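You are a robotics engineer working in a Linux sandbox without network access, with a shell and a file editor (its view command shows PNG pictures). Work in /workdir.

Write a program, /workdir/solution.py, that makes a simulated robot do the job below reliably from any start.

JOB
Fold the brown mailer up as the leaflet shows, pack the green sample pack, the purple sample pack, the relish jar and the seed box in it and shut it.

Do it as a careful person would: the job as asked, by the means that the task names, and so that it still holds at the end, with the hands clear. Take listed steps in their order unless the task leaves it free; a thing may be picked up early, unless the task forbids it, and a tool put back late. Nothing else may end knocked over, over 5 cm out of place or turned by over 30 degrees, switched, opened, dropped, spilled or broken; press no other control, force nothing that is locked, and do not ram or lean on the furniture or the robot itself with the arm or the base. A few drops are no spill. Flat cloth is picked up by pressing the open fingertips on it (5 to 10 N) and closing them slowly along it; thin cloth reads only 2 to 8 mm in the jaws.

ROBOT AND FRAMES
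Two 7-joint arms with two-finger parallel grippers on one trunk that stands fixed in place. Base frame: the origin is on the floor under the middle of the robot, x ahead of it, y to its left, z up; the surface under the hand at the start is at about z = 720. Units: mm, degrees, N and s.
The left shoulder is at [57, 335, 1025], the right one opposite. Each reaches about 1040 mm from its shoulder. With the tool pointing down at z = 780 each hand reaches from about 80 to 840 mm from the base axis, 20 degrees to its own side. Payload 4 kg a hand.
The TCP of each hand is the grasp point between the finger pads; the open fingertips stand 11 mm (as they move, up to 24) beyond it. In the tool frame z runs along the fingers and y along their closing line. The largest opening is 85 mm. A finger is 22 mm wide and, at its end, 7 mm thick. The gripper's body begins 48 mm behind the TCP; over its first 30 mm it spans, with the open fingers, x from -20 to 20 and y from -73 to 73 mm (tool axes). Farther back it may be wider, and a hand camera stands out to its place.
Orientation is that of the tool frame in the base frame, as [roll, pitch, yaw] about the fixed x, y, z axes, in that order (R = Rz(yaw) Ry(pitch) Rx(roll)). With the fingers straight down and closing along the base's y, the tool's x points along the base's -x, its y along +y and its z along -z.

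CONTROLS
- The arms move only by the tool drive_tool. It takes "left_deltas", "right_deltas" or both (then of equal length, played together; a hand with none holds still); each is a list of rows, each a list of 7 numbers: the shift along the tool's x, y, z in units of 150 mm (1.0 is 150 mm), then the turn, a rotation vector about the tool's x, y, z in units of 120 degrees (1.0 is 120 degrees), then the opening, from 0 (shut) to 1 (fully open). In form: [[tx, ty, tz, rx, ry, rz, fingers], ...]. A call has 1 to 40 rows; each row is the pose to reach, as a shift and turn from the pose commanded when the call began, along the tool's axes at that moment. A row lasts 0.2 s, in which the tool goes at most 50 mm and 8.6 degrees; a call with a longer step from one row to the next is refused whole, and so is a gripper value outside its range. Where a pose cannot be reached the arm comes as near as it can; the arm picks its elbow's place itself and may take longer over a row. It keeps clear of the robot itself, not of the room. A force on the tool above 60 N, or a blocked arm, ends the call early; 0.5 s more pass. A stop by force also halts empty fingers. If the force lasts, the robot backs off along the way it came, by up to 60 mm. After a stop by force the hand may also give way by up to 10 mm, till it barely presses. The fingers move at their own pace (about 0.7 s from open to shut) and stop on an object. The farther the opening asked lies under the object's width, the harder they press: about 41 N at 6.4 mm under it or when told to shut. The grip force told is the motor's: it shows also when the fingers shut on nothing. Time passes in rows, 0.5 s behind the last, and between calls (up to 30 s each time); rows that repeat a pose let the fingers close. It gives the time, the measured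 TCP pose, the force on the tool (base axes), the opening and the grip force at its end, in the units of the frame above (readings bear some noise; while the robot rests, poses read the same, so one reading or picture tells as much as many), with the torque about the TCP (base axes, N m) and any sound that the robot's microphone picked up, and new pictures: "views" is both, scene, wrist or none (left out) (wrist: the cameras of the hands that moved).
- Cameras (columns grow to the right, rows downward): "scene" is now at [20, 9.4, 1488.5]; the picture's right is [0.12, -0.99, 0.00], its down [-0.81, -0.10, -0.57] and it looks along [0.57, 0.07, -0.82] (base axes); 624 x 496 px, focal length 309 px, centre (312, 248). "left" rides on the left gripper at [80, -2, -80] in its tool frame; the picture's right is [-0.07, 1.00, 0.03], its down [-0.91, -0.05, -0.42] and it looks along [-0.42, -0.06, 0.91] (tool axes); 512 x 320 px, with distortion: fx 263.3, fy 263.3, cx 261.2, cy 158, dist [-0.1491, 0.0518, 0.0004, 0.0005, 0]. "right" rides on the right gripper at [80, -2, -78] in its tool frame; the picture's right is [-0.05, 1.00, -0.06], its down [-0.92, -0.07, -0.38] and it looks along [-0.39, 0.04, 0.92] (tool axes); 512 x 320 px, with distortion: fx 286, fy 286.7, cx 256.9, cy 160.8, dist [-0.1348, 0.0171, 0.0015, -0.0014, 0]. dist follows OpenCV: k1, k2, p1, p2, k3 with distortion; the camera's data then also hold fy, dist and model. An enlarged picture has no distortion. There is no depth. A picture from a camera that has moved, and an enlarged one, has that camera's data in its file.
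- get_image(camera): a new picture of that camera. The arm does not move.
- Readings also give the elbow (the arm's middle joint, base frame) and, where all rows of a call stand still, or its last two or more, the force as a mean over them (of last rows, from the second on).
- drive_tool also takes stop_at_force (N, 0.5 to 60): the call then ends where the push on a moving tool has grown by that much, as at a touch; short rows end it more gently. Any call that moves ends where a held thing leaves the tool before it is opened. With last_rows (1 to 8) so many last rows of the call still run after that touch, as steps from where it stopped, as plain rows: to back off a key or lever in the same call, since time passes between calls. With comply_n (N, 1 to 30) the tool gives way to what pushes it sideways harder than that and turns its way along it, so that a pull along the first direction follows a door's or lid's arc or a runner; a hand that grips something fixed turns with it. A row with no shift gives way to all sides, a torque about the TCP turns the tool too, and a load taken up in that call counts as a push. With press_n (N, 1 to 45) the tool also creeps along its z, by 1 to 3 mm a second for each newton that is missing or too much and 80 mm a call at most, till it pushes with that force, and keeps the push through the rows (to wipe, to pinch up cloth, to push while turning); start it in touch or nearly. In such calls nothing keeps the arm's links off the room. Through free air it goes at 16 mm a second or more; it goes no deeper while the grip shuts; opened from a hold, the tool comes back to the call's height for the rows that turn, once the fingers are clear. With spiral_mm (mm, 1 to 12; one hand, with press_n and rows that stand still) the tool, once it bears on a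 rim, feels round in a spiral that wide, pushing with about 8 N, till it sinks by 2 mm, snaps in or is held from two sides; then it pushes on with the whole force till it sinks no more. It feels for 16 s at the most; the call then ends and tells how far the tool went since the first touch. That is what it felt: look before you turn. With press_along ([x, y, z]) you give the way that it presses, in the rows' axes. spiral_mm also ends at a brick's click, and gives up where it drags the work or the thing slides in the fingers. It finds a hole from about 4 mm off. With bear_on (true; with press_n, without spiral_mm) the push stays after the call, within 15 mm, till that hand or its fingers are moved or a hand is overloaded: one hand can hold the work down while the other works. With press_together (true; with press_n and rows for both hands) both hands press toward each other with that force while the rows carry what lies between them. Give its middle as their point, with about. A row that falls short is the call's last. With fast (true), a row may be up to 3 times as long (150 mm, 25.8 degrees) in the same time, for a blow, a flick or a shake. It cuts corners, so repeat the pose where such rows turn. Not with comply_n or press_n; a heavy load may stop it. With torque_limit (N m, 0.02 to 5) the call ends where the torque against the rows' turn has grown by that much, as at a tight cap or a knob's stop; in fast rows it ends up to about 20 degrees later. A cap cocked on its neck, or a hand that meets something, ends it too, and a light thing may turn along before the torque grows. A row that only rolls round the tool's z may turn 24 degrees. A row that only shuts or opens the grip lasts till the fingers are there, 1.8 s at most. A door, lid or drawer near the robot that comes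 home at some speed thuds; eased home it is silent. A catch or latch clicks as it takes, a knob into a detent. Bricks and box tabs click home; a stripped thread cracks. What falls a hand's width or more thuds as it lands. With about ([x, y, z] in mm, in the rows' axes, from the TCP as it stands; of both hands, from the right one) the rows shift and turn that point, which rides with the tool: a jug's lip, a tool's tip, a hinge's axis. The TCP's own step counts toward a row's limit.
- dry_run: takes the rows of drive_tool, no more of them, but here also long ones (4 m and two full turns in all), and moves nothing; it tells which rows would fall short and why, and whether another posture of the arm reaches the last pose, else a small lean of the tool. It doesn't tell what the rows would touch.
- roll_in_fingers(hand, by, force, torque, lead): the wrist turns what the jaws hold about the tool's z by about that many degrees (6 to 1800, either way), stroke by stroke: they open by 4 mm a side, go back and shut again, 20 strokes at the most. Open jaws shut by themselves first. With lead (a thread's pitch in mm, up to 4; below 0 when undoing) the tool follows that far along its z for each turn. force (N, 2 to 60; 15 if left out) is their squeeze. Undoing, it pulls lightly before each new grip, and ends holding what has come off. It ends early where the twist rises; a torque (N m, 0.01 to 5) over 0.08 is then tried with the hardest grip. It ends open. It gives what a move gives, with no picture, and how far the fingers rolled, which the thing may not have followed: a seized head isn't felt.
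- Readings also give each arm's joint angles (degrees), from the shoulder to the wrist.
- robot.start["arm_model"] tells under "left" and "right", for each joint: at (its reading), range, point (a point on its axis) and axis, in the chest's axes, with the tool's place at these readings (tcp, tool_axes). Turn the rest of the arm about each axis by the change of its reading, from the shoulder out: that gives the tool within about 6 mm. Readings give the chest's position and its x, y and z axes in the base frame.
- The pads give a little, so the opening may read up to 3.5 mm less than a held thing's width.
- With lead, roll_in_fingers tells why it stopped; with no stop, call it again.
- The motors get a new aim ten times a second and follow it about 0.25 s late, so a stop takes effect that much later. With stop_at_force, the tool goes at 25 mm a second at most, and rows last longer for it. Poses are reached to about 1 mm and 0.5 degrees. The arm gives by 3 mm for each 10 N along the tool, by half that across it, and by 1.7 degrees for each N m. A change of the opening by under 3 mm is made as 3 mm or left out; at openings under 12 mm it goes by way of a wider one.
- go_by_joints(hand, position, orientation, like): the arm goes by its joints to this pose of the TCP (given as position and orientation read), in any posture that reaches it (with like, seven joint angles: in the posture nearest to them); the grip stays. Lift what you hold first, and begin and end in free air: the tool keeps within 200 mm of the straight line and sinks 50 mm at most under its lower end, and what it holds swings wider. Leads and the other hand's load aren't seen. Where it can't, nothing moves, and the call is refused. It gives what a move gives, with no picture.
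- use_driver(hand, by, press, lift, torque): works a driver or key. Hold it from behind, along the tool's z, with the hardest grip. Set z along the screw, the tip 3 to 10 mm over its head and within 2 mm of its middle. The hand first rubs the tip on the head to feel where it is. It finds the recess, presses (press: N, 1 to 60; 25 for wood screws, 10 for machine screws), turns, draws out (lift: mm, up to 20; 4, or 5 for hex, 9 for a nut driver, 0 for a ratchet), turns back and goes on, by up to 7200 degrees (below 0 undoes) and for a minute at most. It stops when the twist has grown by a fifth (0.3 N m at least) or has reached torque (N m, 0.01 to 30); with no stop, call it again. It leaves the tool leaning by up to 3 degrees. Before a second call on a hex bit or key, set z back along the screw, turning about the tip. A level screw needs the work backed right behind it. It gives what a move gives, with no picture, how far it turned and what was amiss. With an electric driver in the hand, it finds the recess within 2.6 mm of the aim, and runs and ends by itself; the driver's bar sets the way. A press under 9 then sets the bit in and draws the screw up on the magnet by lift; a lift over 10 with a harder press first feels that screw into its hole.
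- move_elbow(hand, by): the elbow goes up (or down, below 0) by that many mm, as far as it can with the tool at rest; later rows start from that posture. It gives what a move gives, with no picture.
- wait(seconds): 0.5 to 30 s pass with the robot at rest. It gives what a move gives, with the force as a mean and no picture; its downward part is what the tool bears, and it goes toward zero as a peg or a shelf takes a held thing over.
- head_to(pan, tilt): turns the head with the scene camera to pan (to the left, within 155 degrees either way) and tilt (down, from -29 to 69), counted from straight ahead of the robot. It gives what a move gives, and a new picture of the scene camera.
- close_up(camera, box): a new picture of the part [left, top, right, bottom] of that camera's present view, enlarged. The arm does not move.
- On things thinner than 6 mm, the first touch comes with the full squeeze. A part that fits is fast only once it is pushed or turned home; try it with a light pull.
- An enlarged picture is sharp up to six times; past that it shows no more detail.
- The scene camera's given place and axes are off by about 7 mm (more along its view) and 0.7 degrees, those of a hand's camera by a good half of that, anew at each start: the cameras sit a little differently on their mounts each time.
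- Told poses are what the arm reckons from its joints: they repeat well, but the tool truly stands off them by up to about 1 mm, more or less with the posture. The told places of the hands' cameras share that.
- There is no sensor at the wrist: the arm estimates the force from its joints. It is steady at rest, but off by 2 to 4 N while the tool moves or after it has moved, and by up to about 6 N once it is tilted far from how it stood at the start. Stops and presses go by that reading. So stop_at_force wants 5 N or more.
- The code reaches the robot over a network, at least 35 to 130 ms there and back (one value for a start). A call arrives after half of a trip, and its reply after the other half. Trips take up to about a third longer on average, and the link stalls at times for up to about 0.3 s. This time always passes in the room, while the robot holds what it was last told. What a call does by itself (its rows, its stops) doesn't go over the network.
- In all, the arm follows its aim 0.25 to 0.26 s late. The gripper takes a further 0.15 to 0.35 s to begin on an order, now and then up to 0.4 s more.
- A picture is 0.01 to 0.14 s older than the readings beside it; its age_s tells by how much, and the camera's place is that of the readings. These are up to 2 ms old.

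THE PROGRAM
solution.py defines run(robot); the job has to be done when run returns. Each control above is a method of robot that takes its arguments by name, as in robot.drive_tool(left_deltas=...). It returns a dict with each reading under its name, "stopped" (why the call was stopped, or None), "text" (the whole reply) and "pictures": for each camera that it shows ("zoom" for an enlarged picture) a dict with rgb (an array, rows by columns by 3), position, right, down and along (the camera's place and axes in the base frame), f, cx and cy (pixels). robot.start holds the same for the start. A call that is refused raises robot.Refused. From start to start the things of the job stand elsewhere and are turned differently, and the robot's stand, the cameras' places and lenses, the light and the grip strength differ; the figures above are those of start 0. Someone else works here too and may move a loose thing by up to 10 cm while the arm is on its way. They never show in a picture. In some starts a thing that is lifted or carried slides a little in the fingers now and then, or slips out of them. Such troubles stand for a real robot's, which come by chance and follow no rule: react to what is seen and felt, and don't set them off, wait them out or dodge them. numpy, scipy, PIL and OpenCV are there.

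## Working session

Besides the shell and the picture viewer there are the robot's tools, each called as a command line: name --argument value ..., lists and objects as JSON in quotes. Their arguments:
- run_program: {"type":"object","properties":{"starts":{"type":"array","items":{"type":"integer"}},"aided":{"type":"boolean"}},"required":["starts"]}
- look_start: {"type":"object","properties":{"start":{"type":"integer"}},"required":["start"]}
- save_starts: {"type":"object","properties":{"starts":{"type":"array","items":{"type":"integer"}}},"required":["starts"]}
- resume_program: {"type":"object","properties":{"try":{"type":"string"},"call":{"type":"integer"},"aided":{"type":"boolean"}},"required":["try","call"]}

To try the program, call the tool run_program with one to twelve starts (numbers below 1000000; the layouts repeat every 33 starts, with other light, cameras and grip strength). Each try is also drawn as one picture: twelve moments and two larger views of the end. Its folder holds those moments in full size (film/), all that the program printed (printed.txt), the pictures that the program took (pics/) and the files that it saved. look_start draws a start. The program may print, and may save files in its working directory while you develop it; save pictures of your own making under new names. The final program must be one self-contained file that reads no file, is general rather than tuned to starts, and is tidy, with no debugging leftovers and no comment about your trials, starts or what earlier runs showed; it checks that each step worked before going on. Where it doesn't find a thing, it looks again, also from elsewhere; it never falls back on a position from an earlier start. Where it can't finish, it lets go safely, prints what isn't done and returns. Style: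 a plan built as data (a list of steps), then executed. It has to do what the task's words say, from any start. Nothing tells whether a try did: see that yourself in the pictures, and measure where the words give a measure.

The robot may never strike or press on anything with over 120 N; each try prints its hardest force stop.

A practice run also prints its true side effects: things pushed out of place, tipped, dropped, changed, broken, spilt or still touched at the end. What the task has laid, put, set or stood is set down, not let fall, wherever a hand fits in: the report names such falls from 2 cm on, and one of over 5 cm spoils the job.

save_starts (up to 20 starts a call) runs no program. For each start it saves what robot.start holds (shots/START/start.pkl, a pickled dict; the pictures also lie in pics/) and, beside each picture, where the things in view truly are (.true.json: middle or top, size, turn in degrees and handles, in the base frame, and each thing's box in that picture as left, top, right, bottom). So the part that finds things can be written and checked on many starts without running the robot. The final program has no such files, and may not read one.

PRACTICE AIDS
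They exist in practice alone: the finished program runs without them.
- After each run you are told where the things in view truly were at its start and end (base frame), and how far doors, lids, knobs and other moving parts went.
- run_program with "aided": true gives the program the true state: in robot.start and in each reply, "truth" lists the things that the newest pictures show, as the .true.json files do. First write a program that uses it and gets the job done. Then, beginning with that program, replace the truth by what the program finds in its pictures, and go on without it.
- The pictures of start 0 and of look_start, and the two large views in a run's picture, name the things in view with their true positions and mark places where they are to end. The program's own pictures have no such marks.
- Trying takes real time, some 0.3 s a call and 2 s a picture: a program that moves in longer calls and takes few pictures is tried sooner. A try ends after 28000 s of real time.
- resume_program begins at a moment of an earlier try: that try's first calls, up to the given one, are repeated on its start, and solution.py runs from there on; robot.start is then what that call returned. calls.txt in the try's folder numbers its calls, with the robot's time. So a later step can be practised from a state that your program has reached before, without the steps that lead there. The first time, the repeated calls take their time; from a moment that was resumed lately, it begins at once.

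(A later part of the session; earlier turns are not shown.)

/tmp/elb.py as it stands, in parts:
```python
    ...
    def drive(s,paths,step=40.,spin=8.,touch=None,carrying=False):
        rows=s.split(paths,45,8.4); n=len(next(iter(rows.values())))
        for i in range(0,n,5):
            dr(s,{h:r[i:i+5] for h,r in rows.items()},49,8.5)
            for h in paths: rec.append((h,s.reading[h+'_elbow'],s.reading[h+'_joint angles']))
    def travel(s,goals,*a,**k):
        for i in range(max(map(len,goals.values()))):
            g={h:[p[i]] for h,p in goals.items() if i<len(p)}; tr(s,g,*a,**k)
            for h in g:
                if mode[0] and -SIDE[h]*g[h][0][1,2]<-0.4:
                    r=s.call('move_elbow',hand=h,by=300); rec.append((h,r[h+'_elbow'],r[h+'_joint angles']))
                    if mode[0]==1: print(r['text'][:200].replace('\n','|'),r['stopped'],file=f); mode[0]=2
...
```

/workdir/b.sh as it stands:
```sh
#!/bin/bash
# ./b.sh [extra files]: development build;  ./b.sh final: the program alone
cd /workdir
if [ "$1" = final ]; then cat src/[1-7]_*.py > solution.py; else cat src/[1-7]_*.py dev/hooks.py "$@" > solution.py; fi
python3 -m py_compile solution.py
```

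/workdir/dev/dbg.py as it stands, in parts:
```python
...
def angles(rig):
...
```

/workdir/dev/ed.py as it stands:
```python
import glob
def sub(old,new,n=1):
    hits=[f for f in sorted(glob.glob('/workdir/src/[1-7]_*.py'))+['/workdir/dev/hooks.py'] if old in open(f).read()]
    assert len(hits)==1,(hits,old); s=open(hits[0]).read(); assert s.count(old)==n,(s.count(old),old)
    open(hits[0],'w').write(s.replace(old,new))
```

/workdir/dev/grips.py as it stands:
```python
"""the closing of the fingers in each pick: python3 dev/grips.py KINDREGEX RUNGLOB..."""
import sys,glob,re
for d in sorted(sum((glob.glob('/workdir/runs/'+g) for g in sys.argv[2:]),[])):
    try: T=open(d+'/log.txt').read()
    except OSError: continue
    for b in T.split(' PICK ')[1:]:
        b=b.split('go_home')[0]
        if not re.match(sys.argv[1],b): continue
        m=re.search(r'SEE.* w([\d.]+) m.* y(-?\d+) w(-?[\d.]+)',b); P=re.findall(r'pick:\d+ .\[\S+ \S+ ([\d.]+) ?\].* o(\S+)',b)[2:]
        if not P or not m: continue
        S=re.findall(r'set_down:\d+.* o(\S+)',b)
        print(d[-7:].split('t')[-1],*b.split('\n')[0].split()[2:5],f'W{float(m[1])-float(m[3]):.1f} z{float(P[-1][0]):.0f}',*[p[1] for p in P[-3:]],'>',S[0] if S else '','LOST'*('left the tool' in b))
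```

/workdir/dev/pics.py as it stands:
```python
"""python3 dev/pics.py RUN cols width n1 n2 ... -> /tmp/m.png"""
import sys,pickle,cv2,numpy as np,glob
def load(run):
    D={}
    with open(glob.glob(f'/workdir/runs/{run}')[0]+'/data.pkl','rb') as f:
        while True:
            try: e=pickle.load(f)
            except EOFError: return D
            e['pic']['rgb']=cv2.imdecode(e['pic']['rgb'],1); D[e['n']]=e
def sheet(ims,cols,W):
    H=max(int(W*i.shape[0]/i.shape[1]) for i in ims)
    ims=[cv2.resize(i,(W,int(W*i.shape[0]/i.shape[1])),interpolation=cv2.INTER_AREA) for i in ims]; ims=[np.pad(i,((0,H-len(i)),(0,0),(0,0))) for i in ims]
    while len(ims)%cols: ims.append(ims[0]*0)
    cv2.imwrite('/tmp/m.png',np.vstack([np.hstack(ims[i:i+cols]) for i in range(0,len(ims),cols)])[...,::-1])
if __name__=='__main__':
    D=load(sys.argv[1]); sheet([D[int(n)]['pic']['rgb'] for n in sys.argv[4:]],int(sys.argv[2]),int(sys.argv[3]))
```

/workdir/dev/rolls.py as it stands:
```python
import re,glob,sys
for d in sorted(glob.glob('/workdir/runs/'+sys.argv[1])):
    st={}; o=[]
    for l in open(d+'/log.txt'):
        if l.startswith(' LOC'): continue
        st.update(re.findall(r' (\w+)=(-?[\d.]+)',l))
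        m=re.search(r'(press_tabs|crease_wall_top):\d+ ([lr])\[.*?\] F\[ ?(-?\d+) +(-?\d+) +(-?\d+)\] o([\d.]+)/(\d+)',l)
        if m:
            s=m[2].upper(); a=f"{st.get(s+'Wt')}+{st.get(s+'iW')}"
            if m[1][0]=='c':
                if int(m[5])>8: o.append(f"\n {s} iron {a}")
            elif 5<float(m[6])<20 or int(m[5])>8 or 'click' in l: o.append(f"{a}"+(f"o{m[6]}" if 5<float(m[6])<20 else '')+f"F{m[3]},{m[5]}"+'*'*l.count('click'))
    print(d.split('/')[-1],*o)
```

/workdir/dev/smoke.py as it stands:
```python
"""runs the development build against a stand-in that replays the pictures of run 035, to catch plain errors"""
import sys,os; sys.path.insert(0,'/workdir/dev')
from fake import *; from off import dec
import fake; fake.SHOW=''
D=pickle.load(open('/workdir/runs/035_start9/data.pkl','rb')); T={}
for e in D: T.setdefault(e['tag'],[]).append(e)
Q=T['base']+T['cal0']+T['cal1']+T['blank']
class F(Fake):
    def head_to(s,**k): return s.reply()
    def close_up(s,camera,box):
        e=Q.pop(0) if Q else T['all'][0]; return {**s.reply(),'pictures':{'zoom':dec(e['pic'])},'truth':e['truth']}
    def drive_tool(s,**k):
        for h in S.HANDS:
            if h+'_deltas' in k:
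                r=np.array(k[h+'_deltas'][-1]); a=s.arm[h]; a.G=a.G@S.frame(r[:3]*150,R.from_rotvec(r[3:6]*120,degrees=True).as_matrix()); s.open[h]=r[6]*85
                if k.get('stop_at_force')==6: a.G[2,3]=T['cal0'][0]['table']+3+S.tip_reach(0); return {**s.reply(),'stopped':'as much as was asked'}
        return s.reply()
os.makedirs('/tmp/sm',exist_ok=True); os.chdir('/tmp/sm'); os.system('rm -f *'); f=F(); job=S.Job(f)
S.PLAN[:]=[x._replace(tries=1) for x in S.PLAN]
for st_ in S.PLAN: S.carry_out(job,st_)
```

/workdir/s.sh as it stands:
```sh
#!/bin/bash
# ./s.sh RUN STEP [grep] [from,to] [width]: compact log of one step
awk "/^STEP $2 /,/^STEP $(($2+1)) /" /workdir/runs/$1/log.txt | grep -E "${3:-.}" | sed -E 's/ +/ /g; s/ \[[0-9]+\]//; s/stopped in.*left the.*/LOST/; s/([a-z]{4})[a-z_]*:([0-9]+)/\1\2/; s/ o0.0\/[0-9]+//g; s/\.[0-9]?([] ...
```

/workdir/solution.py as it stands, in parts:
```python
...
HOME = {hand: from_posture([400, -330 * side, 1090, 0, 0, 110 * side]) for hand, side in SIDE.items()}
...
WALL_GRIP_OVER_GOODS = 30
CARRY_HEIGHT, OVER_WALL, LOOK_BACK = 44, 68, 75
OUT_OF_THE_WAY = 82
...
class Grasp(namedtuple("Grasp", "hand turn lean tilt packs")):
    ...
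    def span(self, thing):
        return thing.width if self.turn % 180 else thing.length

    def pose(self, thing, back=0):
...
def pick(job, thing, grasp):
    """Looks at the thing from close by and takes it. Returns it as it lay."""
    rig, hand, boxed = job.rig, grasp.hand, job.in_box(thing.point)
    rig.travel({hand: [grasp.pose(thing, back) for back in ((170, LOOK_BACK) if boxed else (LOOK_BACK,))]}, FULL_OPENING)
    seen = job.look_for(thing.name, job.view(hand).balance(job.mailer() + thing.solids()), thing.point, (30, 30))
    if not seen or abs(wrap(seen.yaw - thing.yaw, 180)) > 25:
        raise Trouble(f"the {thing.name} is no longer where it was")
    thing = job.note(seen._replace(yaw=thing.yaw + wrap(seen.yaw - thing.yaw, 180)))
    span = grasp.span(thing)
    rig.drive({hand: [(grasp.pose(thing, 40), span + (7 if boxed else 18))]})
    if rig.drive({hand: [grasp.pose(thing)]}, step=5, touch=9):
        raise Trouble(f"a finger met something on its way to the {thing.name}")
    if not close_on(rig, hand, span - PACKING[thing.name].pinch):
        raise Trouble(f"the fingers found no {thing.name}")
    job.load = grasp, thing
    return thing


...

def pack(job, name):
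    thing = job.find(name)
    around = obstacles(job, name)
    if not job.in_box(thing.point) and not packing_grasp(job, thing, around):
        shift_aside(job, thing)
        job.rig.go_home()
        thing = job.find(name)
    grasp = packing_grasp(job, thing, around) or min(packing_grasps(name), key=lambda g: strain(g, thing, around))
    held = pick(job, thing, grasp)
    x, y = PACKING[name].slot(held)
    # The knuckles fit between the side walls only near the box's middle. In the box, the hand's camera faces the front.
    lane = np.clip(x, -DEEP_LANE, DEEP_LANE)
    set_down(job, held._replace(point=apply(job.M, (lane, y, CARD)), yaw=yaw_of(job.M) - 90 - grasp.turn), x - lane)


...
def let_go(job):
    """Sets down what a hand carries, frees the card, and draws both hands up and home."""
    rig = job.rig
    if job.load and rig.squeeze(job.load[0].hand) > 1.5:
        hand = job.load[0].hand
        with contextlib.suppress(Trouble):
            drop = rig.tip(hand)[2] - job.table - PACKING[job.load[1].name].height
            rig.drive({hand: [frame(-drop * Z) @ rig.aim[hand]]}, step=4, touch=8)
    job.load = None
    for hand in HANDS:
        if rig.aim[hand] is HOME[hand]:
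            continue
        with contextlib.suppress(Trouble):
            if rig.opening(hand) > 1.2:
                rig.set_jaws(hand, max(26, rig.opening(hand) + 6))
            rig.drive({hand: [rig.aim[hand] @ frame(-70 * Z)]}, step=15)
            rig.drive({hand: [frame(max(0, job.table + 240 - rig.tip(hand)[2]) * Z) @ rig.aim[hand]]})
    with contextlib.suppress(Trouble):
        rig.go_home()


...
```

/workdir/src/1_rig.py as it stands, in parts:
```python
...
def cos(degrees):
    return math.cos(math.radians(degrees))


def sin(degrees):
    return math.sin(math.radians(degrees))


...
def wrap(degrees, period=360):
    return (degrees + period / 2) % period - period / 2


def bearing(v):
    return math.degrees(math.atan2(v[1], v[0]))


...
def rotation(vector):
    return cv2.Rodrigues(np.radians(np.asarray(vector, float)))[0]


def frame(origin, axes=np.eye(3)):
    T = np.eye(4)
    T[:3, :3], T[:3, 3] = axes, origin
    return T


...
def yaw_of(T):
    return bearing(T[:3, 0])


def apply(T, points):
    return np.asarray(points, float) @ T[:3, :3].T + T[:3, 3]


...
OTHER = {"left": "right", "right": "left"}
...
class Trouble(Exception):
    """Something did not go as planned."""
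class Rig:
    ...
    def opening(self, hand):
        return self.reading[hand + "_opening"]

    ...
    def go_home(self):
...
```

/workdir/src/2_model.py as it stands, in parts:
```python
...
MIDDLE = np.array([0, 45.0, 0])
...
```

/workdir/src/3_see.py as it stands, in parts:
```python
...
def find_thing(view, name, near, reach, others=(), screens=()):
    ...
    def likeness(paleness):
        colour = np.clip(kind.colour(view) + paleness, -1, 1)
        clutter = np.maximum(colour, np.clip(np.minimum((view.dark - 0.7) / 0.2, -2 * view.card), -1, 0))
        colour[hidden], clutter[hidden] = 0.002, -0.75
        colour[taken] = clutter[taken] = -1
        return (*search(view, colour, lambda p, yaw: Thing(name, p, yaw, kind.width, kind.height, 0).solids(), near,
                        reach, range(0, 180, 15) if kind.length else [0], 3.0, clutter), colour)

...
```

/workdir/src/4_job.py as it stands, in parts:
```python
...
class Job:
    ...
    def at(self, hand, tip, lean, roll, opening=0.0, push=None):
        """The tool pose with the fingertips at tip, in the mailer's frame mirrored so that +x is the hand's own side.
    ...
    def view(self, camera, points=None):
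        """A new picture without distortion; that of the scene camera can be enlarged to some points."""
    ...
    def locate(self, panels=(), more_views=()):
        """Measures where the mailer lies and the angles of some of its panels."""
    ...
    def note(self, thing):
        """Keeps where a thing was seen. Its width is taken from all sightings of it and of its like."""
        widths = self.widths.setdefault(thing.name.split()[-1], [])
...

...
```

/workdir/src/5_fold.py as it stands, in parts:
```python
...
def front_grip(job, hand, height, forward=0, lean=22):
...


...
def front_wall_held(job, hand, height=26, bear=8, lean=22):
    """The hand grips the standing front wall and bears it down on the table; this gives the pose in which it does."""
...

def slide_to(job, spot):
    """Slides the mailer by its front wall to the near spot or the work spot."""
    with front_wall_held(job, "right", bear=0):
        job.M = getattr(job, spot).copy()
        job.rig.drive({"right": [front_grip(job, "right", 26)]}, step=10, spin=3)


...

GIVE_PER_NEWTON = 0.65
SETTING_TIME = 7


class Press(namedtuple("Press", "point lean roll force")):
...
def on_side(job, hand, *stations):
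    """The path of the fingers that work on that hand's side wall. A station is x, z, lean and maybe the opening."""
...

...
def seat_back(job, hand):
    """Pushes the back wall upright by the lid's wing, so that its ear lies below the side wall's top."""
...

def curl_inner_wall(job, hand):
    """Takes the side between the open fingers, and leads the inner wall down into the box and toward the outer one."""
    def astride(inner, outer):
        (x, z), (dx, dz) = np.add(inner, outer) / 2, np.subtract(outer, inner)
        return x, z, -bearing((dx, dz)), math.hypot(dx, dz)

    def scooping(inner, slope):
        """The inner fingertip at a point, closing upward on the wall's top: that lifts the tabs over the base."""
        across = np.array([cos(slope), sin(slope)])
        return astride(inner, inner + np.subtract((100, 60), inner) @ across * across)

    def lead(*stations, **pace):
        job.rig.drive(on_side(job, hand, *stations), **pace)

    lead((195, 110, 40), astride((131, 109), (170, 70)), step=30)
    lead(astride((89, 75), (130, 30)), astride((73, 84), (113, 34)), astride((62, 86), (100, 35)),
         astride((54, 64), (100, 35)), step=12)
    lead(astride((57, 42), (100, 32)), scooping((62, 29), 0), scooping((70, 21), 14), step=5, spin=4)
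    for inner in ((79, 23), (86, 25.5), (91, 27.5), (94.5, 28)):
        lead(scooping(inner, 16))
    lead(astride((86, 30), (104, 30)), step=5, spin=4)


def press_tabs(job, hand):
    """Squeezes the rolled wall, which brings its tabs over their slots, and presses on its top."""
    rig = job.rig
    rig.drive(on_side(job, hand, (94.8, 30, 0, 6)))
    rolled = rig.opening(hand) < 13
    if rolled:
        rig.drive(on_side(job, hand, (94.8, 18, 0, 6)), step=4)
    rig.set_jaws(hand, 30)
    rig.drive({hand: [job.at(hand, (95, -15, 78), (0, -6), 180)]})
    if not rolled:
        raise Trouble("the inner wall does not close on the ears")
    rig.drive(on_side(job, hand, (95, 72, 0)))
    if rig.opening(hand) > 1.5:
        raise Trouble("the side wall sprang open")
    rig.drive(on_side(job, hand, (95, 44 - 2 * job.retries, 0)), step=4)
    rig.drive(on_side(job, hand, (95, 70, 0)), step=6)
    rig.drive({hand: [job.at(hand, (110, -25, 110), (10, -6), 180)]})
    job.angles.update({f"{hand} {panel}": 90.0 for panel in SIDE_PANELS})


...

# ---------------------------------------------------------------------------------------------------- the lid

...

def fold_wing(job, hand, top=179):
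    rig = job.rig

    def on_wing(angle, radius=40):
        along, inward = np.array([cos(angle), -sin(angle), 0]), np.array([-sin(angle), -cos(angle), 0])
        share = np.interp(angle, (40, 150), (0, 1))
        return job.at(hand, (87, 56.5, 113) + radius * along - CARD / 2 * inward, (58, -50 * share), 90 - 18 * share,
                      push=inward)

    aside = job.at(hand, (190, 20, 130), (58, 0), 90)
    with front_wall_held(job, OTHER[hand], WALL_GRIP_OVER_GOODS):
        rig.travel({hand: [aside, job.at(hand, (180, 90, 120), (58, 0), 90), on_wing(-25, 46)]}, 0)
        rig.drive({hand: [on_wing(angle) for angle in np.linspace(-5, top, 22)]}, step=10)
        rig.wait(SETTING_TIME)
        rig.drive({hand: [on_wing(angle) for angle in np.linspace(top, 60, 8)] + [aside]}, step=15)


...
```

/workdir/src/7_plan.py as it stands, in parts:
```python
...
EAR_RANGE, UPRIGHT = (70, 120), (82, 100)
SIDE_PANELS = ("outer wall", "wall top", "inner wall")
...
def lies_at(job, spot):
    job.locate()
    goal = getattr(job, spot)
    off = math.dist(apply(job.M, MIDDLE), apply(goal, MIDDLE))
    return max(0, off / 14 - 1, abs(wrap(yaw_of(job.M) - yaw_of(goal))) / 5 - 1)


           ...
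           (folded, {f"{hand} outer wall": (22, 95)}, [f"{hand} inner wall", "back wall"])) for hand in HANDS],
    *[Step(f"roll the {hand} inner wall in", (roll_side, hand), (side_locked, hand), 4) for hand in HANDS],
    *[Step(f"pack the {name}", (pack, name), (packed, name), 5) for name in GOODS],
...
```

```bash
cd /workdir && python3 - <<'EOF'
import sys,re; sys.path.insert(0,'dev')
from ed import sub
s=open('src/5_fold.py').read()
a=s.index('def curl_inner_wall'); b=s.index('# ---------------------------------------------------------------------------------------------------- the lid')
new='''def astride(inner, outer):
    """The station with the two fingertips at these points (x, z)."""
    (x, z), (dx, dz) = np.add(inner, outer) / 2, np.subtract(outer, inner)
    return x, z, -bearing((dx, dz)), math.hypot(dx, dz)


def scooping(inner, slope=16):
    """The inner fingertip at a point, closing upward on the wall's top: that lifts the tabs over the base."""
    across = np.array([cos(slope), sin(slope)])
    return astride(inner, inner + np.subtract((100, 60), inner) @ across * across)


def curl_inner_wall(job, hand):
    """Takes the side between the open fingers and leads the inner wall down into the box."""
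    job.rig.drive(on_side(job, hand, (195, 110, 40), astride((131, 109), (170, 70))), step=30)
    job.rig.drive(on_side(job, hand, astride((89, 75), (130, 30)), astride((73, 84), (113, 34)),
                          astride((62, 86), (100, 35)), astride((54, 64), (100, 35))), step=12)
    job.rig.drive(on_side(job, hand, astride((57, 42), (100, 32)), scooping((62, 29), 0), scooping((70, 21), 14)),
                  step=5, spin=4)


def straddle_side(job, hand):
    """Brings the open fingers down over a side that is rolled already."""
    job.rig.travel({hand: [job.at(hand, (150, -25, 120), (10, -6), 180), job.at(hand, OVER_SIDE, (0, -6), 180)]}, 30)
    if job.rig.drive(on_side(job, hand, (93, 30, 0, 30)), step=5, touch=10):
        raise Trouble("the side wall sprang open")


def seat_tabs(job, hand):
    """Draws the inner wall against the ears and strokes it down along them, so that its tabs enter their slots."""
    for inner in ((79, 23), (86, 25.5), (91, 27.5), (94.5, 28)):
        job.rig.drive(on_side(job, hand, scooping(inner)))
    job.rig.drive(on_side(job, hand, astride((97, 30), (115, 30)), astride((97, 12), (115, 12))), step=3, spin=4)
    job.rig.drive(on_side(job, hand, (95, 14, 0, 30)), step=4)
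    job.rig.drive({hand: [job.at(hand, OVER_SIDE, (0, -6), 180)]})


def press_wall_top(job, hand):
    rig = job.rig
    rig.drive(on_side(job, hand, (95, 72, 0)))
    if rig.opening(hand) > 1.5:
        raise Trouble("the side wall sprang open")
    rig.drive(on_side(job, hand, (95, 44 - job.retries, 0)), step=4)
    rig.drive(on_side(job, hand, (95, 70, 0)), step=6)
    rig.drive({hand: [job.at(hand, (110, -25, 110), (10, -6), 180)]})
    job.angles.update({f"{hand} {panel}": 90.0 for panel in SIDE_PANELS})


def roll_side(job, hand):
    """Rolls the inner wall over the ears and presses it down till its tabs click into the base."""
    draw_back(job)
    rig, clicks = job.rig, job.rig.clicks
    with front_wall_held(job, OTHER[hand], lean=29) as holding:
        if job.angles[f"{hand} outer wall"] >= UPRIGHT[0]:
            straddle_side(job, hand)
        else:
            if not job.locked:
                foot = job.M @ frame((0, -56.5, 0))
                rig.drive({OTHER[hand]: [foot @ frame((0, 0, 0), rotation(2.5 * X)) @ np.linalg.inv(foot) @ holding]})
            for stage in (crease_wall_top, curl_inner_wall):
                seat_back(job, hand)
                stage(job, hand)
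        seat_tabs(job, hand)
        press_wall_top(job, hand)
        if rig.clicks > clicks:
            job.locked.add(hand)


'''
open('src/5_fold.py','w').write(s[:a]+new+s[b:])
sub('''GIVE_PER_NEWTON = 0.65
SETTING_TIME = 7
''','''GIVE_PER_NEWTON = 0.65
SETTING_TIME = 7
OVER_SIDE = (95, -15, 78)
''')
sub('''def slide_to(job, spot):
    """Slides the mailer by its front wall to the near spot or the work spot."""
    with front_wall_held(job, "right", bear=0):
        job.M = getattr(job, spot).copy()
        job.rig.drive({"right": [front_grip(job, "right", 26)]}, step=10, spin=3)
''','''def slide_to(job, spot, height=26):
    """Slides the mailer by its front wall to the near spot or the work spot."""
    with front_wall_held(job, "right", height, bear=0):
        job.M = getattr(job, spot).copy()
        job.rig.drive({"right": [front_grip(job, "right", height)]}, step=10, spin=3)


def astray(job, spot):
    """How far the mailer lies from the near spot or the work spot, in units of what is near enough."""
    goal = getattr(job, spot)
    return max(math.dist(apply(job.M, MIDDLE), apply(goal, MIDDLE)) / 14, abs(wrap(yaw_of(job.M) - yaw_of(goal))) / 5)


def draw_back(job):
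    """Slides the mailer back to the work spot if it has been pushed far from it."""
    if astray(job, "work_spot") > 2.5:
        slide_to(job, "work_spot", WALL_GRIP_OVER_GOODS)
        job.rig.go_home()
        job.locate()
''')
sub('''    job.locate()
    goal = getattr(job, spot)
    off = math.dist(apply(job.M, MIDDLE), apply(goal, MIDDLE))
    return max(0, off / 14 - 1, abs(wrap(yaw_of(job.M) - yaw_of(goal))) / 5 - 1)
''','''    job.locate()
    return max(0, astray(job, spot) - 1)
''')
sub('''def pack(job, name):
''','''def pack(job, name):
    draw_back(job)
''')
sub('''def fold_wing(job, hand, top=179):
''','''def fold_wing(job, hand, top=179):
    draw_back(job)
''')
sub("(side_locked, hand), 4)","(side_locked, hand), 6)")
sub("CARRY_HEIGHT, OVER_WALL, LOOK_BACK = 44, 68, 75","CARRY_HEIGHT, OVER_WALL, LOOK_BACK = 44, 82, 75")
sub('''        colour = np.clip(kind.colour(view) + paleness, -1, 1)
''','''        gleam = -2.5 - view.dark / 0.1 if paleness > 1 else -1
        colour = np.clip(np.maximum(kind.colour(view) + paleness, gleam), -1, 1)
''')
sub('''    if not seen or abs(wrap(seen.yaw - thing.yaw, 180)) > 25:
        raise Trouble(f"the {thing.name} is no longer where it was")
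    thing = job.note(seen._replace(yaw=thing.yaw + wrap(seen.yaw - thing.yaw, 180)))
''','''    if seen and abs(wrap(seen.yaw - thing.yaw, 180)) < 25:
        thing = job.note(seen._replace(yaw=thing.yaw + wrap(seen.yaw - thing.yaw, 180)))
    elif job.retries < 2:
        raise Trouble(f"the {thing.name} is no longer where it was")
''')
sub('''    """Looks at the thing from close by and takes it. Returns it as it lay."""''','''    """Looks at the thing from close by and takes it. Returns it as it lay.

    Where the hand's camera misses it time and again, the place at which the scene camera has just seen it holds.
    """''')
EOF
./b.sh final; (for r in 043_start8 049_start12 049_start1 049_start10 049_start11 049_start13 049_start14 049_start15 049_start16 049_start21 049_start22 041_start68; do echo $r; done) | xargs -P 2 -I{} python3 dev/ev3.py {} | cut -c1-400; sed -i 's/pick:/close_on:/' dev/grips.py; grep -h close_on runs/049*/log.txt | grep -oE "o[0-9.]+/[0-9]+" | tr '\n' ' '
```

```text
049_start12 50:seedL 0.61 2,-1 y0 w-0.5
043_start8 19:seedR 0.64 -1,1 y0 w0.6 | 46:seedR 0.59 0,0 y-1 w0.4
049_start1 19:seedR 0.38 -9,-31 y-1 w-0.7
049_start14 53:seedR 0.58 -2,0 y-1 w0.1
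049_start15 43:reliS 0.74 -1,-6 y0 w-1.0
049_start21 49:seedS* 0.64 4,-2 y1 w-2.6
041_start68 10:greeR 0.65 -2,1 y1 w-1.1
o65.6/7 o32.8/9 o32.8/9 o44.5/20 o39.7/13 o60.8/15 o36.9/9 o43.7/17 o38.4/11 o36.9/8 o36.5/10 o43.3/17 o59.3/9 o34.1/5 o36.4/10 o46.0/5 o60.8/9 o34.1/5 o34.1/5 o43.9/0 o54.0/0 o40.8/0 o54.0/0 o38.7/0 o54.0/0 o45.6/3 o53.2/0 o45.6/20 o60.8/7 o50.4/16 o36.3/18 o34.3/10 o31.9/0 o42.0/0 o29.9/0 o42.0/0 o26.8/0 o42.0/0 o34.3/10 o49.9/18 o35.6/10 o35.9/11 o62.4/12 o35.6/10 o35.6/11 o35.9/12 o47.3/18 o62.4/11 o34.8/18 o34.8/20 o45.6/18 o32.8/8 o33.2/12 o45.6/17 o58.0/21 o65.5/6 o44.0/20 o62.8/12 o32.5/8 o32.8/7 o44.0/17 o63.2/11 o36.4/18 o46.9/18 o64.3/16 o33.7/11 o33.7/9 o46.9/18 o64.3/17 o47.9/19 o37.3/19 o33.3/9 o32.7/10 o33.3/7 o33.3/7 o47.9/18 o58.1/19 o46.0/18 o64.4/11 o36.9/5 o36.9/5 o46.4/19 o64.4/11 o32.6/0 o42.5/0 o30.3/0 o42.5/0 o27.4/0 o42.5/0 o34.8/7 o45.1/20 o63.3/19 o34.8/7 o34.8/7 o45.1/20 o63.3/19 o34.8/9 o35.1/9 o37.2/17 o32.7/0 o42.9/0 o30.0/0 o42.9/0 o27.9/0 o42.9/0 o34.8/10 o34.8/11 o44.4/17 o57.3/18 
```

```bash
cd /workdir && ./s.sh 049_start14 2 'SEE|PICK|pick|clos|set_' 1,14; ./s.sh 049_start14 3 'SEE|PICK|clos|set_' 1,6; ./s.sh 049_start14 18 'SEE|PICK|clos|set_' 1,6; ./s.sh 049_start16 4 'SEE|PICK|clos|set_|let' 1,12
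```

```text
 SEE gree s [776 159] y168 w34 m0.80 err[-0 -0] y-0 w-0.5
 PICK gree left 90 0 18 False
 #27 pick1327 l[-258 89 95] F[-1 0 1] o85.2/0 
 #28 pick1328 pic14 
 SEE gree l [776 159] y168 w33 m0.81 err[-0 -0] y0 w-1.1
 #29 pick1333 l[-272 91 53] F[-1 0 -1] o52.4/0 
 #30 pick1334 l[-284 94 15] F[-1 -1 0] o52.4/0 
 #31 clos1317 l[-284 94 12] F[-1 -1 -1] o34.8/18 sam[776,160,727]y-12t0
 #32 set_down1377 l[-322 -19 22] F[0 1 -1] o34.8/18 sam[809,277,737]y-60t0
 #33 set_down1381 l[-322 -18 13] F[0 2 0] o34.8/18 sam[810,276,727]y-60t0
 #34 set_down1387 l[-322 -19 15] F[0 2 0] o50.8/0 sam[809,276,727]y-60t0
 #35 set_down1393 l[-310 -40 86] F[0 1 -1] o50.8/0 
 SEE gree s [807 275] y120 w34 m0.78 err[-1 -0] y0 w-0.7
 SEE purp s [ 773 -229] y-0 w34 m0.79 err[-2 1] y-0 w-0.4
 PICK purp right 90 0 -18 False
 SEE purp r [ 775 -231] y-1 w34 m0.81 err[-0 -0] y-1 w-0.4
 #44 clos1317 r[-269 486 13] F[-1 0 4] o34.8/20 sam[775,-231,727]y0t0
 #45 set_down1377 r[-288 506 23] F[-2 -3 1] o34.8/20 sam[795,-250,737]y30t0
 #46 set_down1381 r[-288 505 13] F[-2 2 5] o34.8/20 sam[795,-250,727]y30t0
 SEE gree s [807 275] y120 w34 m0.78 err[-1 -0] y0 w-0.7
 PICK gree left 90 18 0 True
 SEE gree l [809 276] y121 w34 m0.79 err[0 0] y1 w-0.7
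 #381 clos1317 l[-302 295 13 ] F[0 0 -1] o32.8/8 
 #382 set_down1377 l[-29 -12 79] F[0 -1 -2] o32.8/8 sam[499,7,794]y-91t0
 #383 set_down1381 l[-29 17 15] F[1 -1 -1] o32.8/8 sam[528,7,730]y-91t0
 SEE reli s [ 564 -313] y-0 w45 m0.80 err[-1 2] y0 w-1.6
 PICK reli right 0 -15 0 False
 SEE reli r [ 567 -315] y0 w45 m0.81 err[1 0] y0 w-1.7
 #45 clos1317 r[318 160 22] F[2 1 2] o46.9/18 rel[566,-317,733]y102t0
 #46 set_down1377 r[243 257 65] F[1 2 2] o43.5/0 rel[646,-307,733]y119t0 LOST
 #47 let_go:1529 l[-167 -299 353] F[0 -2 -1] o58.5/0 
 #48 let_go:1530 l[-166 -299 423] F[-1 -2 -1] o58.5/0 
 #49 let_go:1531 l[-166 -299 423] F[-1 -2 -1] o58.5/0 
 #50 let_go:1529 r[243 257 66] F[0 2 1] o49.6/0 
 #51 let_go:1530 r[256 249 134] F[2 2 0] o49.6/0 
 #52 let_go:1531 r[256 249 240 ] F[3 2 -1] o49.6/0 
 SEE reli s [ 643 -304] y0 w45 m0.79 err[-2 2] y0 w-1.5
```

```bash
cd /workdir && python3 - <<'EOF'
import sys,re; sys.path.insert(0,'dev')
from ed import sub
sub('''        return thing.width if self.turn % 180 else thing.length
''','''        return (thing.width if self.turn % 180 else thing.length) + 0.11 * abs(self.tilt)
''')
sub('''        if rig.aim[hand] is HOME[hand]:
            continue
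''','''        if math.dist(rig.aim[hand][:3, 3], HOME[hand][:3, 3]) < 5:
            continue
''')
s=open('dev/rolls.py').read()
s=s.replace("(press_tabs|crease_wall_top)","(seat_tabs|press_wall_top|crease_wall_top)").replace("5<float(m[6])<20 or int","17.5<float(m[6])<19.5 or int")
open('dev/rolls.py','w').write(s)
EOF
./b.sh && timeout 500 python3 dev/smoke.py 2>&1 | tail -2 | cut -c1-150; grep -c CRASH /tmp/sm/log.txt; grep -c seat_tabs /tmp/sm/log.txt; python3 -m pyflakes solution.py 2>&1 | head
```

```text
After trying to fold the right wing of the lid: the mailer's shape is not the expected one
After trying to tuck the flap in and shut the lid: the mailer is not in sight
0
14
python3.13: No module named pyflakes
```

run_program --starts '[25,28,29,30,31,32,0,2,7,18,20,14]' --aided true

```text
start 25: the program ran to its end; ended at 881 s after 405 calls; force stops 0; side effects: none; picture: runs/052_start25/film.png
truly, at the start (base frame, mm): brown mailer middle [641.0, 7.0, 721.0], turned 55.0 degrees; sample pack middle [833.0, -321.0, 736.0], turned -151.0 degrees; brown mailer inside top [638.0, 9.0, 722.0], turned 55.0 degrees; sample pack middle [853.0, 245.0, 736.0], turned 29.0 degrees; relish jar middle [630.0, 273.0, 736.0], turned -84.0 degrees; seed box middle [724.0, -355.0, 729.0], turned 168.0 degrees; brown mailer tuck flap middle [436.0, 150.0, 721.0], turned to -0.0 degrees (shut 90.0, open 0.0); brown mailer lid middle [502.0, 104.0, 721.0], turned to -0.0 degrees (shut 90.0, open 0.0); brown mailer left lid wing middle [439.0, 15.0, 721.0], turned to 0.0 degrees (shut 90.0, open 0.0); brown mailer right lid wing middle [563.0, 193.0, 721.0], turned to 0.0 degrees (shut 90.0, open 0.0); brown mailer back wall middle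 [571.0, 56.0, 721.0], turned to -0.0 degrees (shut 90.0, open 0.0); brown mailer left back ear middle [504.0, -43.0, 721.0], turned to 0.0 degrees (shut 90.0, open 0.0); brown mailer right back ear middle [640.0, 154.0, 721.0], turned to 0.0 degrees (shut 90.0, open 0.0); brown mailer left outer wall middle [568.0, -98.0, 721.0], turned to -0.0 degrees (shut 90.0, open 0.0); brown mailer right outer wall middle [714.0, 112.0, 721.0], turned to -0.0 degrees (shut 90.0, open 0.0); brown mailer left wall top middle [550.0, -124.0, 721.0], turned to 0.0 degrees (shut 90.0, open 0.0)
truly, at the end (base frame, mm): brown mailer middle [519.0, -16.0, 721.0], turned -89.0 degrees; sample pack middle [537.0, 40.0, 739.0], turned -93.0 degrees; brown mailer inside top [523.0, -16.0, 722.0], turned -89.0 degrees; sample pack middle [540.0, -71.0, 739.0], turned -84.0 degrees; relish jar middle [550.0, -15.0, 739.0], turned 126.0 degrees; seed box middle [494.0, -17.0, 732.0], turned 2.0 degrees; brown mailer right wall top middle [521.0, -111.0, 779.0], turned to 92.8 degrees (shut 90.0, open 0.0); brown mailer right front ear middle [490.0, -112.0, 749.0], turned to 89.5 degrees (shut 90.0, open 0.0); brown mailer left wall top middle [517.0, 79.0, 779.0], turned to 92.8 degrees (shut 90.0, open 0.0); brown mailer right outer wall middle [522.0, -114.0, 750.0], turned to 89.5 degrees (shut 90.0, open 0.0); brown mailer right lid wing middle [522.0, -100.0, 755.0], turned to 97.5 degrees (shut 90.0, open 0.0); brown mailer right inner wall middle [521.0, -107.0, 750.0], turned to 86.5 degrees (shut 90.0, open 0.0); brown mailer left front ear middle [485.0, 79.0, 749.0], turned to 89.5 degrees (shut 90.0, open 0.0); brown mailer right back ear middle [553.0, -110.0, 748.0], turned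 to 89.5 degrees (shut 90.0, open 0.0); brown mailer left outer wall middle [517.0, 83.0, 750.0], turned to 89.5 degrees (shut 90.0, open 0.0); brown mailer left inner wall middle [517.0, 75.0, 750.0], turned to 86.5 degrees (shut 90.0, open 0.0)
truly, parts that move: brown mailer tuck flap turns from 90 (shut) to 0 (open) degrees: -0 at the start, -0 to 105.1 on the way, 88.2 at the end; brown mailer lid turns from 90 (shut) to 0 (open) degrees: -0 at the start, -4.1 to 91.4 on the way, 91.4 at the end; brown mailer left lid wing turns from 90 (shut) to 0 (open) degrees: 0 at the start, -0.5 to 165.2 on the way, 97.1 at the end; brown mailer right lid wing turns from 90 (shut) to 0 (open) degrees: 0 at the start, -1 to 164.4 on the way, 97.5 at the end; brown mailer back wall turns from 90 (shut) to 0 (open) degrees: -0 at the start, -0.1 to 150.4 on the way, 91 at the end; brown mailer left back ear turns from 90 (shut) to 0 (open) degrees: 0 at the start, -35.6 to 152.8 on the way, 89.5 at the end; brown mailer right back ear turns from 90 (shut) to 0 (open) degrees: 0 at the start, -35.6 to 154.7 on the way, 89.5 at the end; brown mailer left outer wall turns from 90 (shut) to 0 (open) degrees: -0 at the start, -0.1 to 90.8 on the way, 89.5 at the end
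Trying to clear the green sample pack out of the way: a finger met something on its way to the green sample pack
The mailer is folded, packed and shut.

start 28: the program ran to its end; ended at 840 s after 406 calls; force stops 0; side effects: none; picture: runs/052_start28/film.png
truly, at the start (base frame, mm): brown mailer middle [509.0, -93.0, 714.0], turned -79.0 degrees; sample pack middle [585.0, -382.0, 728.0], turned -132.0 degrees; brown mailer inside top [513.0, -92.0, 715.0], turned -79.0 degrees; sample pack middle [687.0, 262.0, 728.0], turned -104.0 degrees; relish jar middle [536.0, 328.0, 730.0], turned 13.0 degrees; seed box middle [736.0, -242.0, 722.0], turned -102.0 degrees; brown mailer right inner wall middle [546.0, -281.0, 714.0], turned to 0.0 degrees (shut 90.0, open 0.0); brown mailer right wall top middle [540.0, -250.0, 714.0], turned to 0.0 degrees (shut 90.0, open 0.0); brown mailer right outer wall middle [534.0, -218.0, 714.0], turned to -0.0 degrees (shut 90.0, open 0.0); brown mailer right front ear middle [450.0, -227.0, 714.0], turned to -0.0 degrees (shut 90.0, open 0.0); brown mailer left inner wall middle [471.0, 95.0, 714.0], turned to 0.0 degrees (shut 90.0, open 0.0); brown mailer left wall top middle [477.0, 64.0, 714.0], turned to 0.0 degrees (shut 90.0, open 0.0); brown mailer right back ear middle [615.0, -194.0, 714.0], turned to 0.0 degrees (shut 90.0, open 0.0); brown mailer left back ear middle [568.0, 41.0, 714.0], turned to 0.0 degrees (shut 90.0, open 0.0); brown mailer left outer wall middle [484.0, 32.0, 714.0], turned to -0.0 degrees (shut 90.0, open 0.0); brown mailer left lid wing middle [654.0, 47.0, 714.0], turned to 0.0 degrees (shut 90.0, open 0.0)
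truly, at the end (base frame, mm): brown mailer middle [490.0, -73.0, 714.0], turned -92.0 degrees; brown mailer inside top [494.0, -73.0, 715.0], turned -92.0 degrees; sample pack middle [505.0, -128.0, 731.0], turned -88.0 degrees; relish jar middle [520.0, -74.0, 733.0], turned -49.0 degrees; seed box middle [464.0, -74.0, 725.0], turned 178.0 degrees; brown mailer right wall top middle [487.0, -168.0, 772.0], turned to 93.1 degrees (shut 90.0, open 0.0); brown mailer right front ear middle [456.0, -167.0, 742.0], turned to 89.5 degrees (shut 90.0, open 0.0); brown mailer right outer wall middle [487.0, -171.0, 743.0], turned to 89.5 degrees (shut 90.0, open 0.0); brown mailer right lid wing middle [488.0, -156.0, 749.0], turned to 98.6 degrees (shut 90.0, open 0.0); brown mailer right inner wall middle [488.0, -164.0, 743.0], turned to 86.2 degrees (shut 90.0, open 0.0); brown mailer right back ear middle [519.0, -169.0, 741.0], turned to 89.5 degrees (shut 90.0, open 0.0); brown mailer lid middle [491.0, -73.0, 770.0], turned to 91.5 degrees (shut 90.0, open 0.0); short comb middle [667.0, 397.0, 769.0], turned 88.0 degrees; brown mailer front wall middle [433.0, -71.0, 743.0], turned to 89.4 degrees (shut 90.0, open 0.0); keeper bar middle [540.0, 505.0, 718.0], turned -14.0 degrees; brown mailer tuck flap middle [436.0, -71.0, 742.0], turned to 88.0 degrees (shut 90.0, open 0.0)
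truly, parts that move: brown mailer right inner wall turns from 90 (shut) to 0 (open) degrees: 0 at the start, 0 to 110.4 on the way, 86.2 at the end; brown mailer right wall top turns from 90 (shut) to 0 (open) degrees: 0 at the start, 0 to 98.9 on the way, 93.1 at the end; brown mailer right outer wall turns from 90 (shut) to 0 (open) degrees: -0 at the start, -0.1 to 90.8 on the way, 89.5 at the end; brown mailer right front ear turns from 90 (shut) to 0 (open) degrees: -0 at the start, -59.5 to 172 on the way, 89.5 at the end; brown mailer left inner wall turns from 90 (shut) to 0 (open) degrees: 0 at the start, 0 to 104.9 on the way, 86.7 at the end; brown mailer left wall top turns from 90 (shut) to 0 (open) degrees: 0 at the start, 0 to 96.6 on the way, 92.6 at the end; brown mailer right back ear turns from 90 (shut) to 0 (open) degrees: 0 at the start, -48.6 to 154.9 on the way, 89.5 at the end; brown mailer left back ear turns from 90 (shut) to 0 (open) degrees: 0 at the start, -48.6 to 155.5 on the way, 89.5 at the end
Trying to clear the purple sample pack out of the way: the fingers found no purple sample pack
The mailer is folded, packed and shut.

start 29: the program ran to its end; ended at 839 s after 404 calls; force stops 0; side effects: none; picture: runs/052_start29/film.png
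truly, at the start (base frame, mm): brown mailer middle [443.0, -253.0, 717.0], turned -15.0 degrees; sample pack middle [734.0, -251.0, 731.0], turned -150.0 degrees; brown mailer inside top [445.0, -249.0, 719.0], turned -15.0 degrees; sample pack middle [770.0, -364.0, 731.0], turned -87.0 degrees; relish jar middle [678.0, 172.0, 732.0], turned 86.0 degrees; seed box middle [426.0, 261.0, 725.0], turned 3.0 degrees; brown mailer left lid wing middle [383.0, -61.0, 717.0], turned to 0.0 degrees (shut 90.0, open 0.0); brown mailer tuck flap middle [508.0, -12.0, 717.0], turned to -0.0 degrees (shut 90.0, open 0.0); brown mailer right front ear middle [537.0, -366.0, 717.0], turned to -0.0 degrees (shut 90.0, open 0.0); brown mailer lid middle [488.0, -90.0, 717.0], turned to -0.0 degrees (shut 90.0, open 0.0); brown mailer front wall middle [421.0, -336.0, 717.0], turned to 0.0 degrees (shut 90.0, open 0.0); brown mailer left back ear middle [350.0, -141.0, 717.0], turned to 0.0 degrees (shut 90.0, open 0.0); brown mailer right outer wall middle [567.0, -286.0, 717.0], turned to -0.0 degrees (shut 90.0, open 0.0); brown mailer right wall top middle [598.0, -295.0, 717.0], turned to 0.0 degrees (shut 90.0, open 0.0); brown mailer back wall middle [466.0, -170.0, 717.0], turned to -0.0 degrees (shut 90.0, open 0.0); brown mailer right inner wall middle [629.0, -303.0, 717.0], turned to 0.0 degrees (shut 90.0, open 0.0)
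truly, at the end (base frame, mm): brown mailer middle [484.0, -71.0, 717.0], turned -91.0 degrees; brown mailer inside top [488.0, -71.0, 719.0], turned -91.0 degrees; sample pack middle [500.0, -126.0, 734.0], turned 93.0 degrees; relish jar middle [513.0, -73.0, 735.0], turned -64.0 degrees; seed box middle [456.0, -71.0, 728.0], turned 179.0 degrees; brown mailer right wall top middle [483.0, -166.0, 775.0], turned to 92.9 degrees (shut 90.0, open 0.0); brown mailer right front ear middle [451.0, -166.0, 745.0], turned to 89.5 degrees (shut 90.0, open 0.0); brown mailer right outer wall middle [483.0, -170.0, 746.0], turned to 89.5 degrees (shut 90.0, open 0.0); brown mailer right lid wing middle [484.0, -155.0, 752.0], turned to 97.5 degrees (shut 90.0, open 0.0); brown mailer right inner wall middle [483.0, -162.0, 746.0], turned to 86.4 degrees (shut 90.0, open 0.0); brown mailer right back ear middle [514.0, -166.0, 744.0], turned to 89.5 degrees (shut 90.0, open 0.0); brown mailer lid middle [484.0, -71.0, 773.0], turned to 91.4 degrees (shut 90.0, open 0.0); brown mailer front wall middle [427.0, -71.0, 746.0], turned to 89.3 degrees (shut 90.0, open 0.0); brown mailer tuck flap middle [430.0, -71.0, 745.0], turned to 88.1 degrees (shut 90.0, open 0.0); keeper bar middle [482.0, 545.0, 720.0], turned -1.0 degrees; keeper bar middle [538.0, 519.0, 720.0], turned 3.0 degrees
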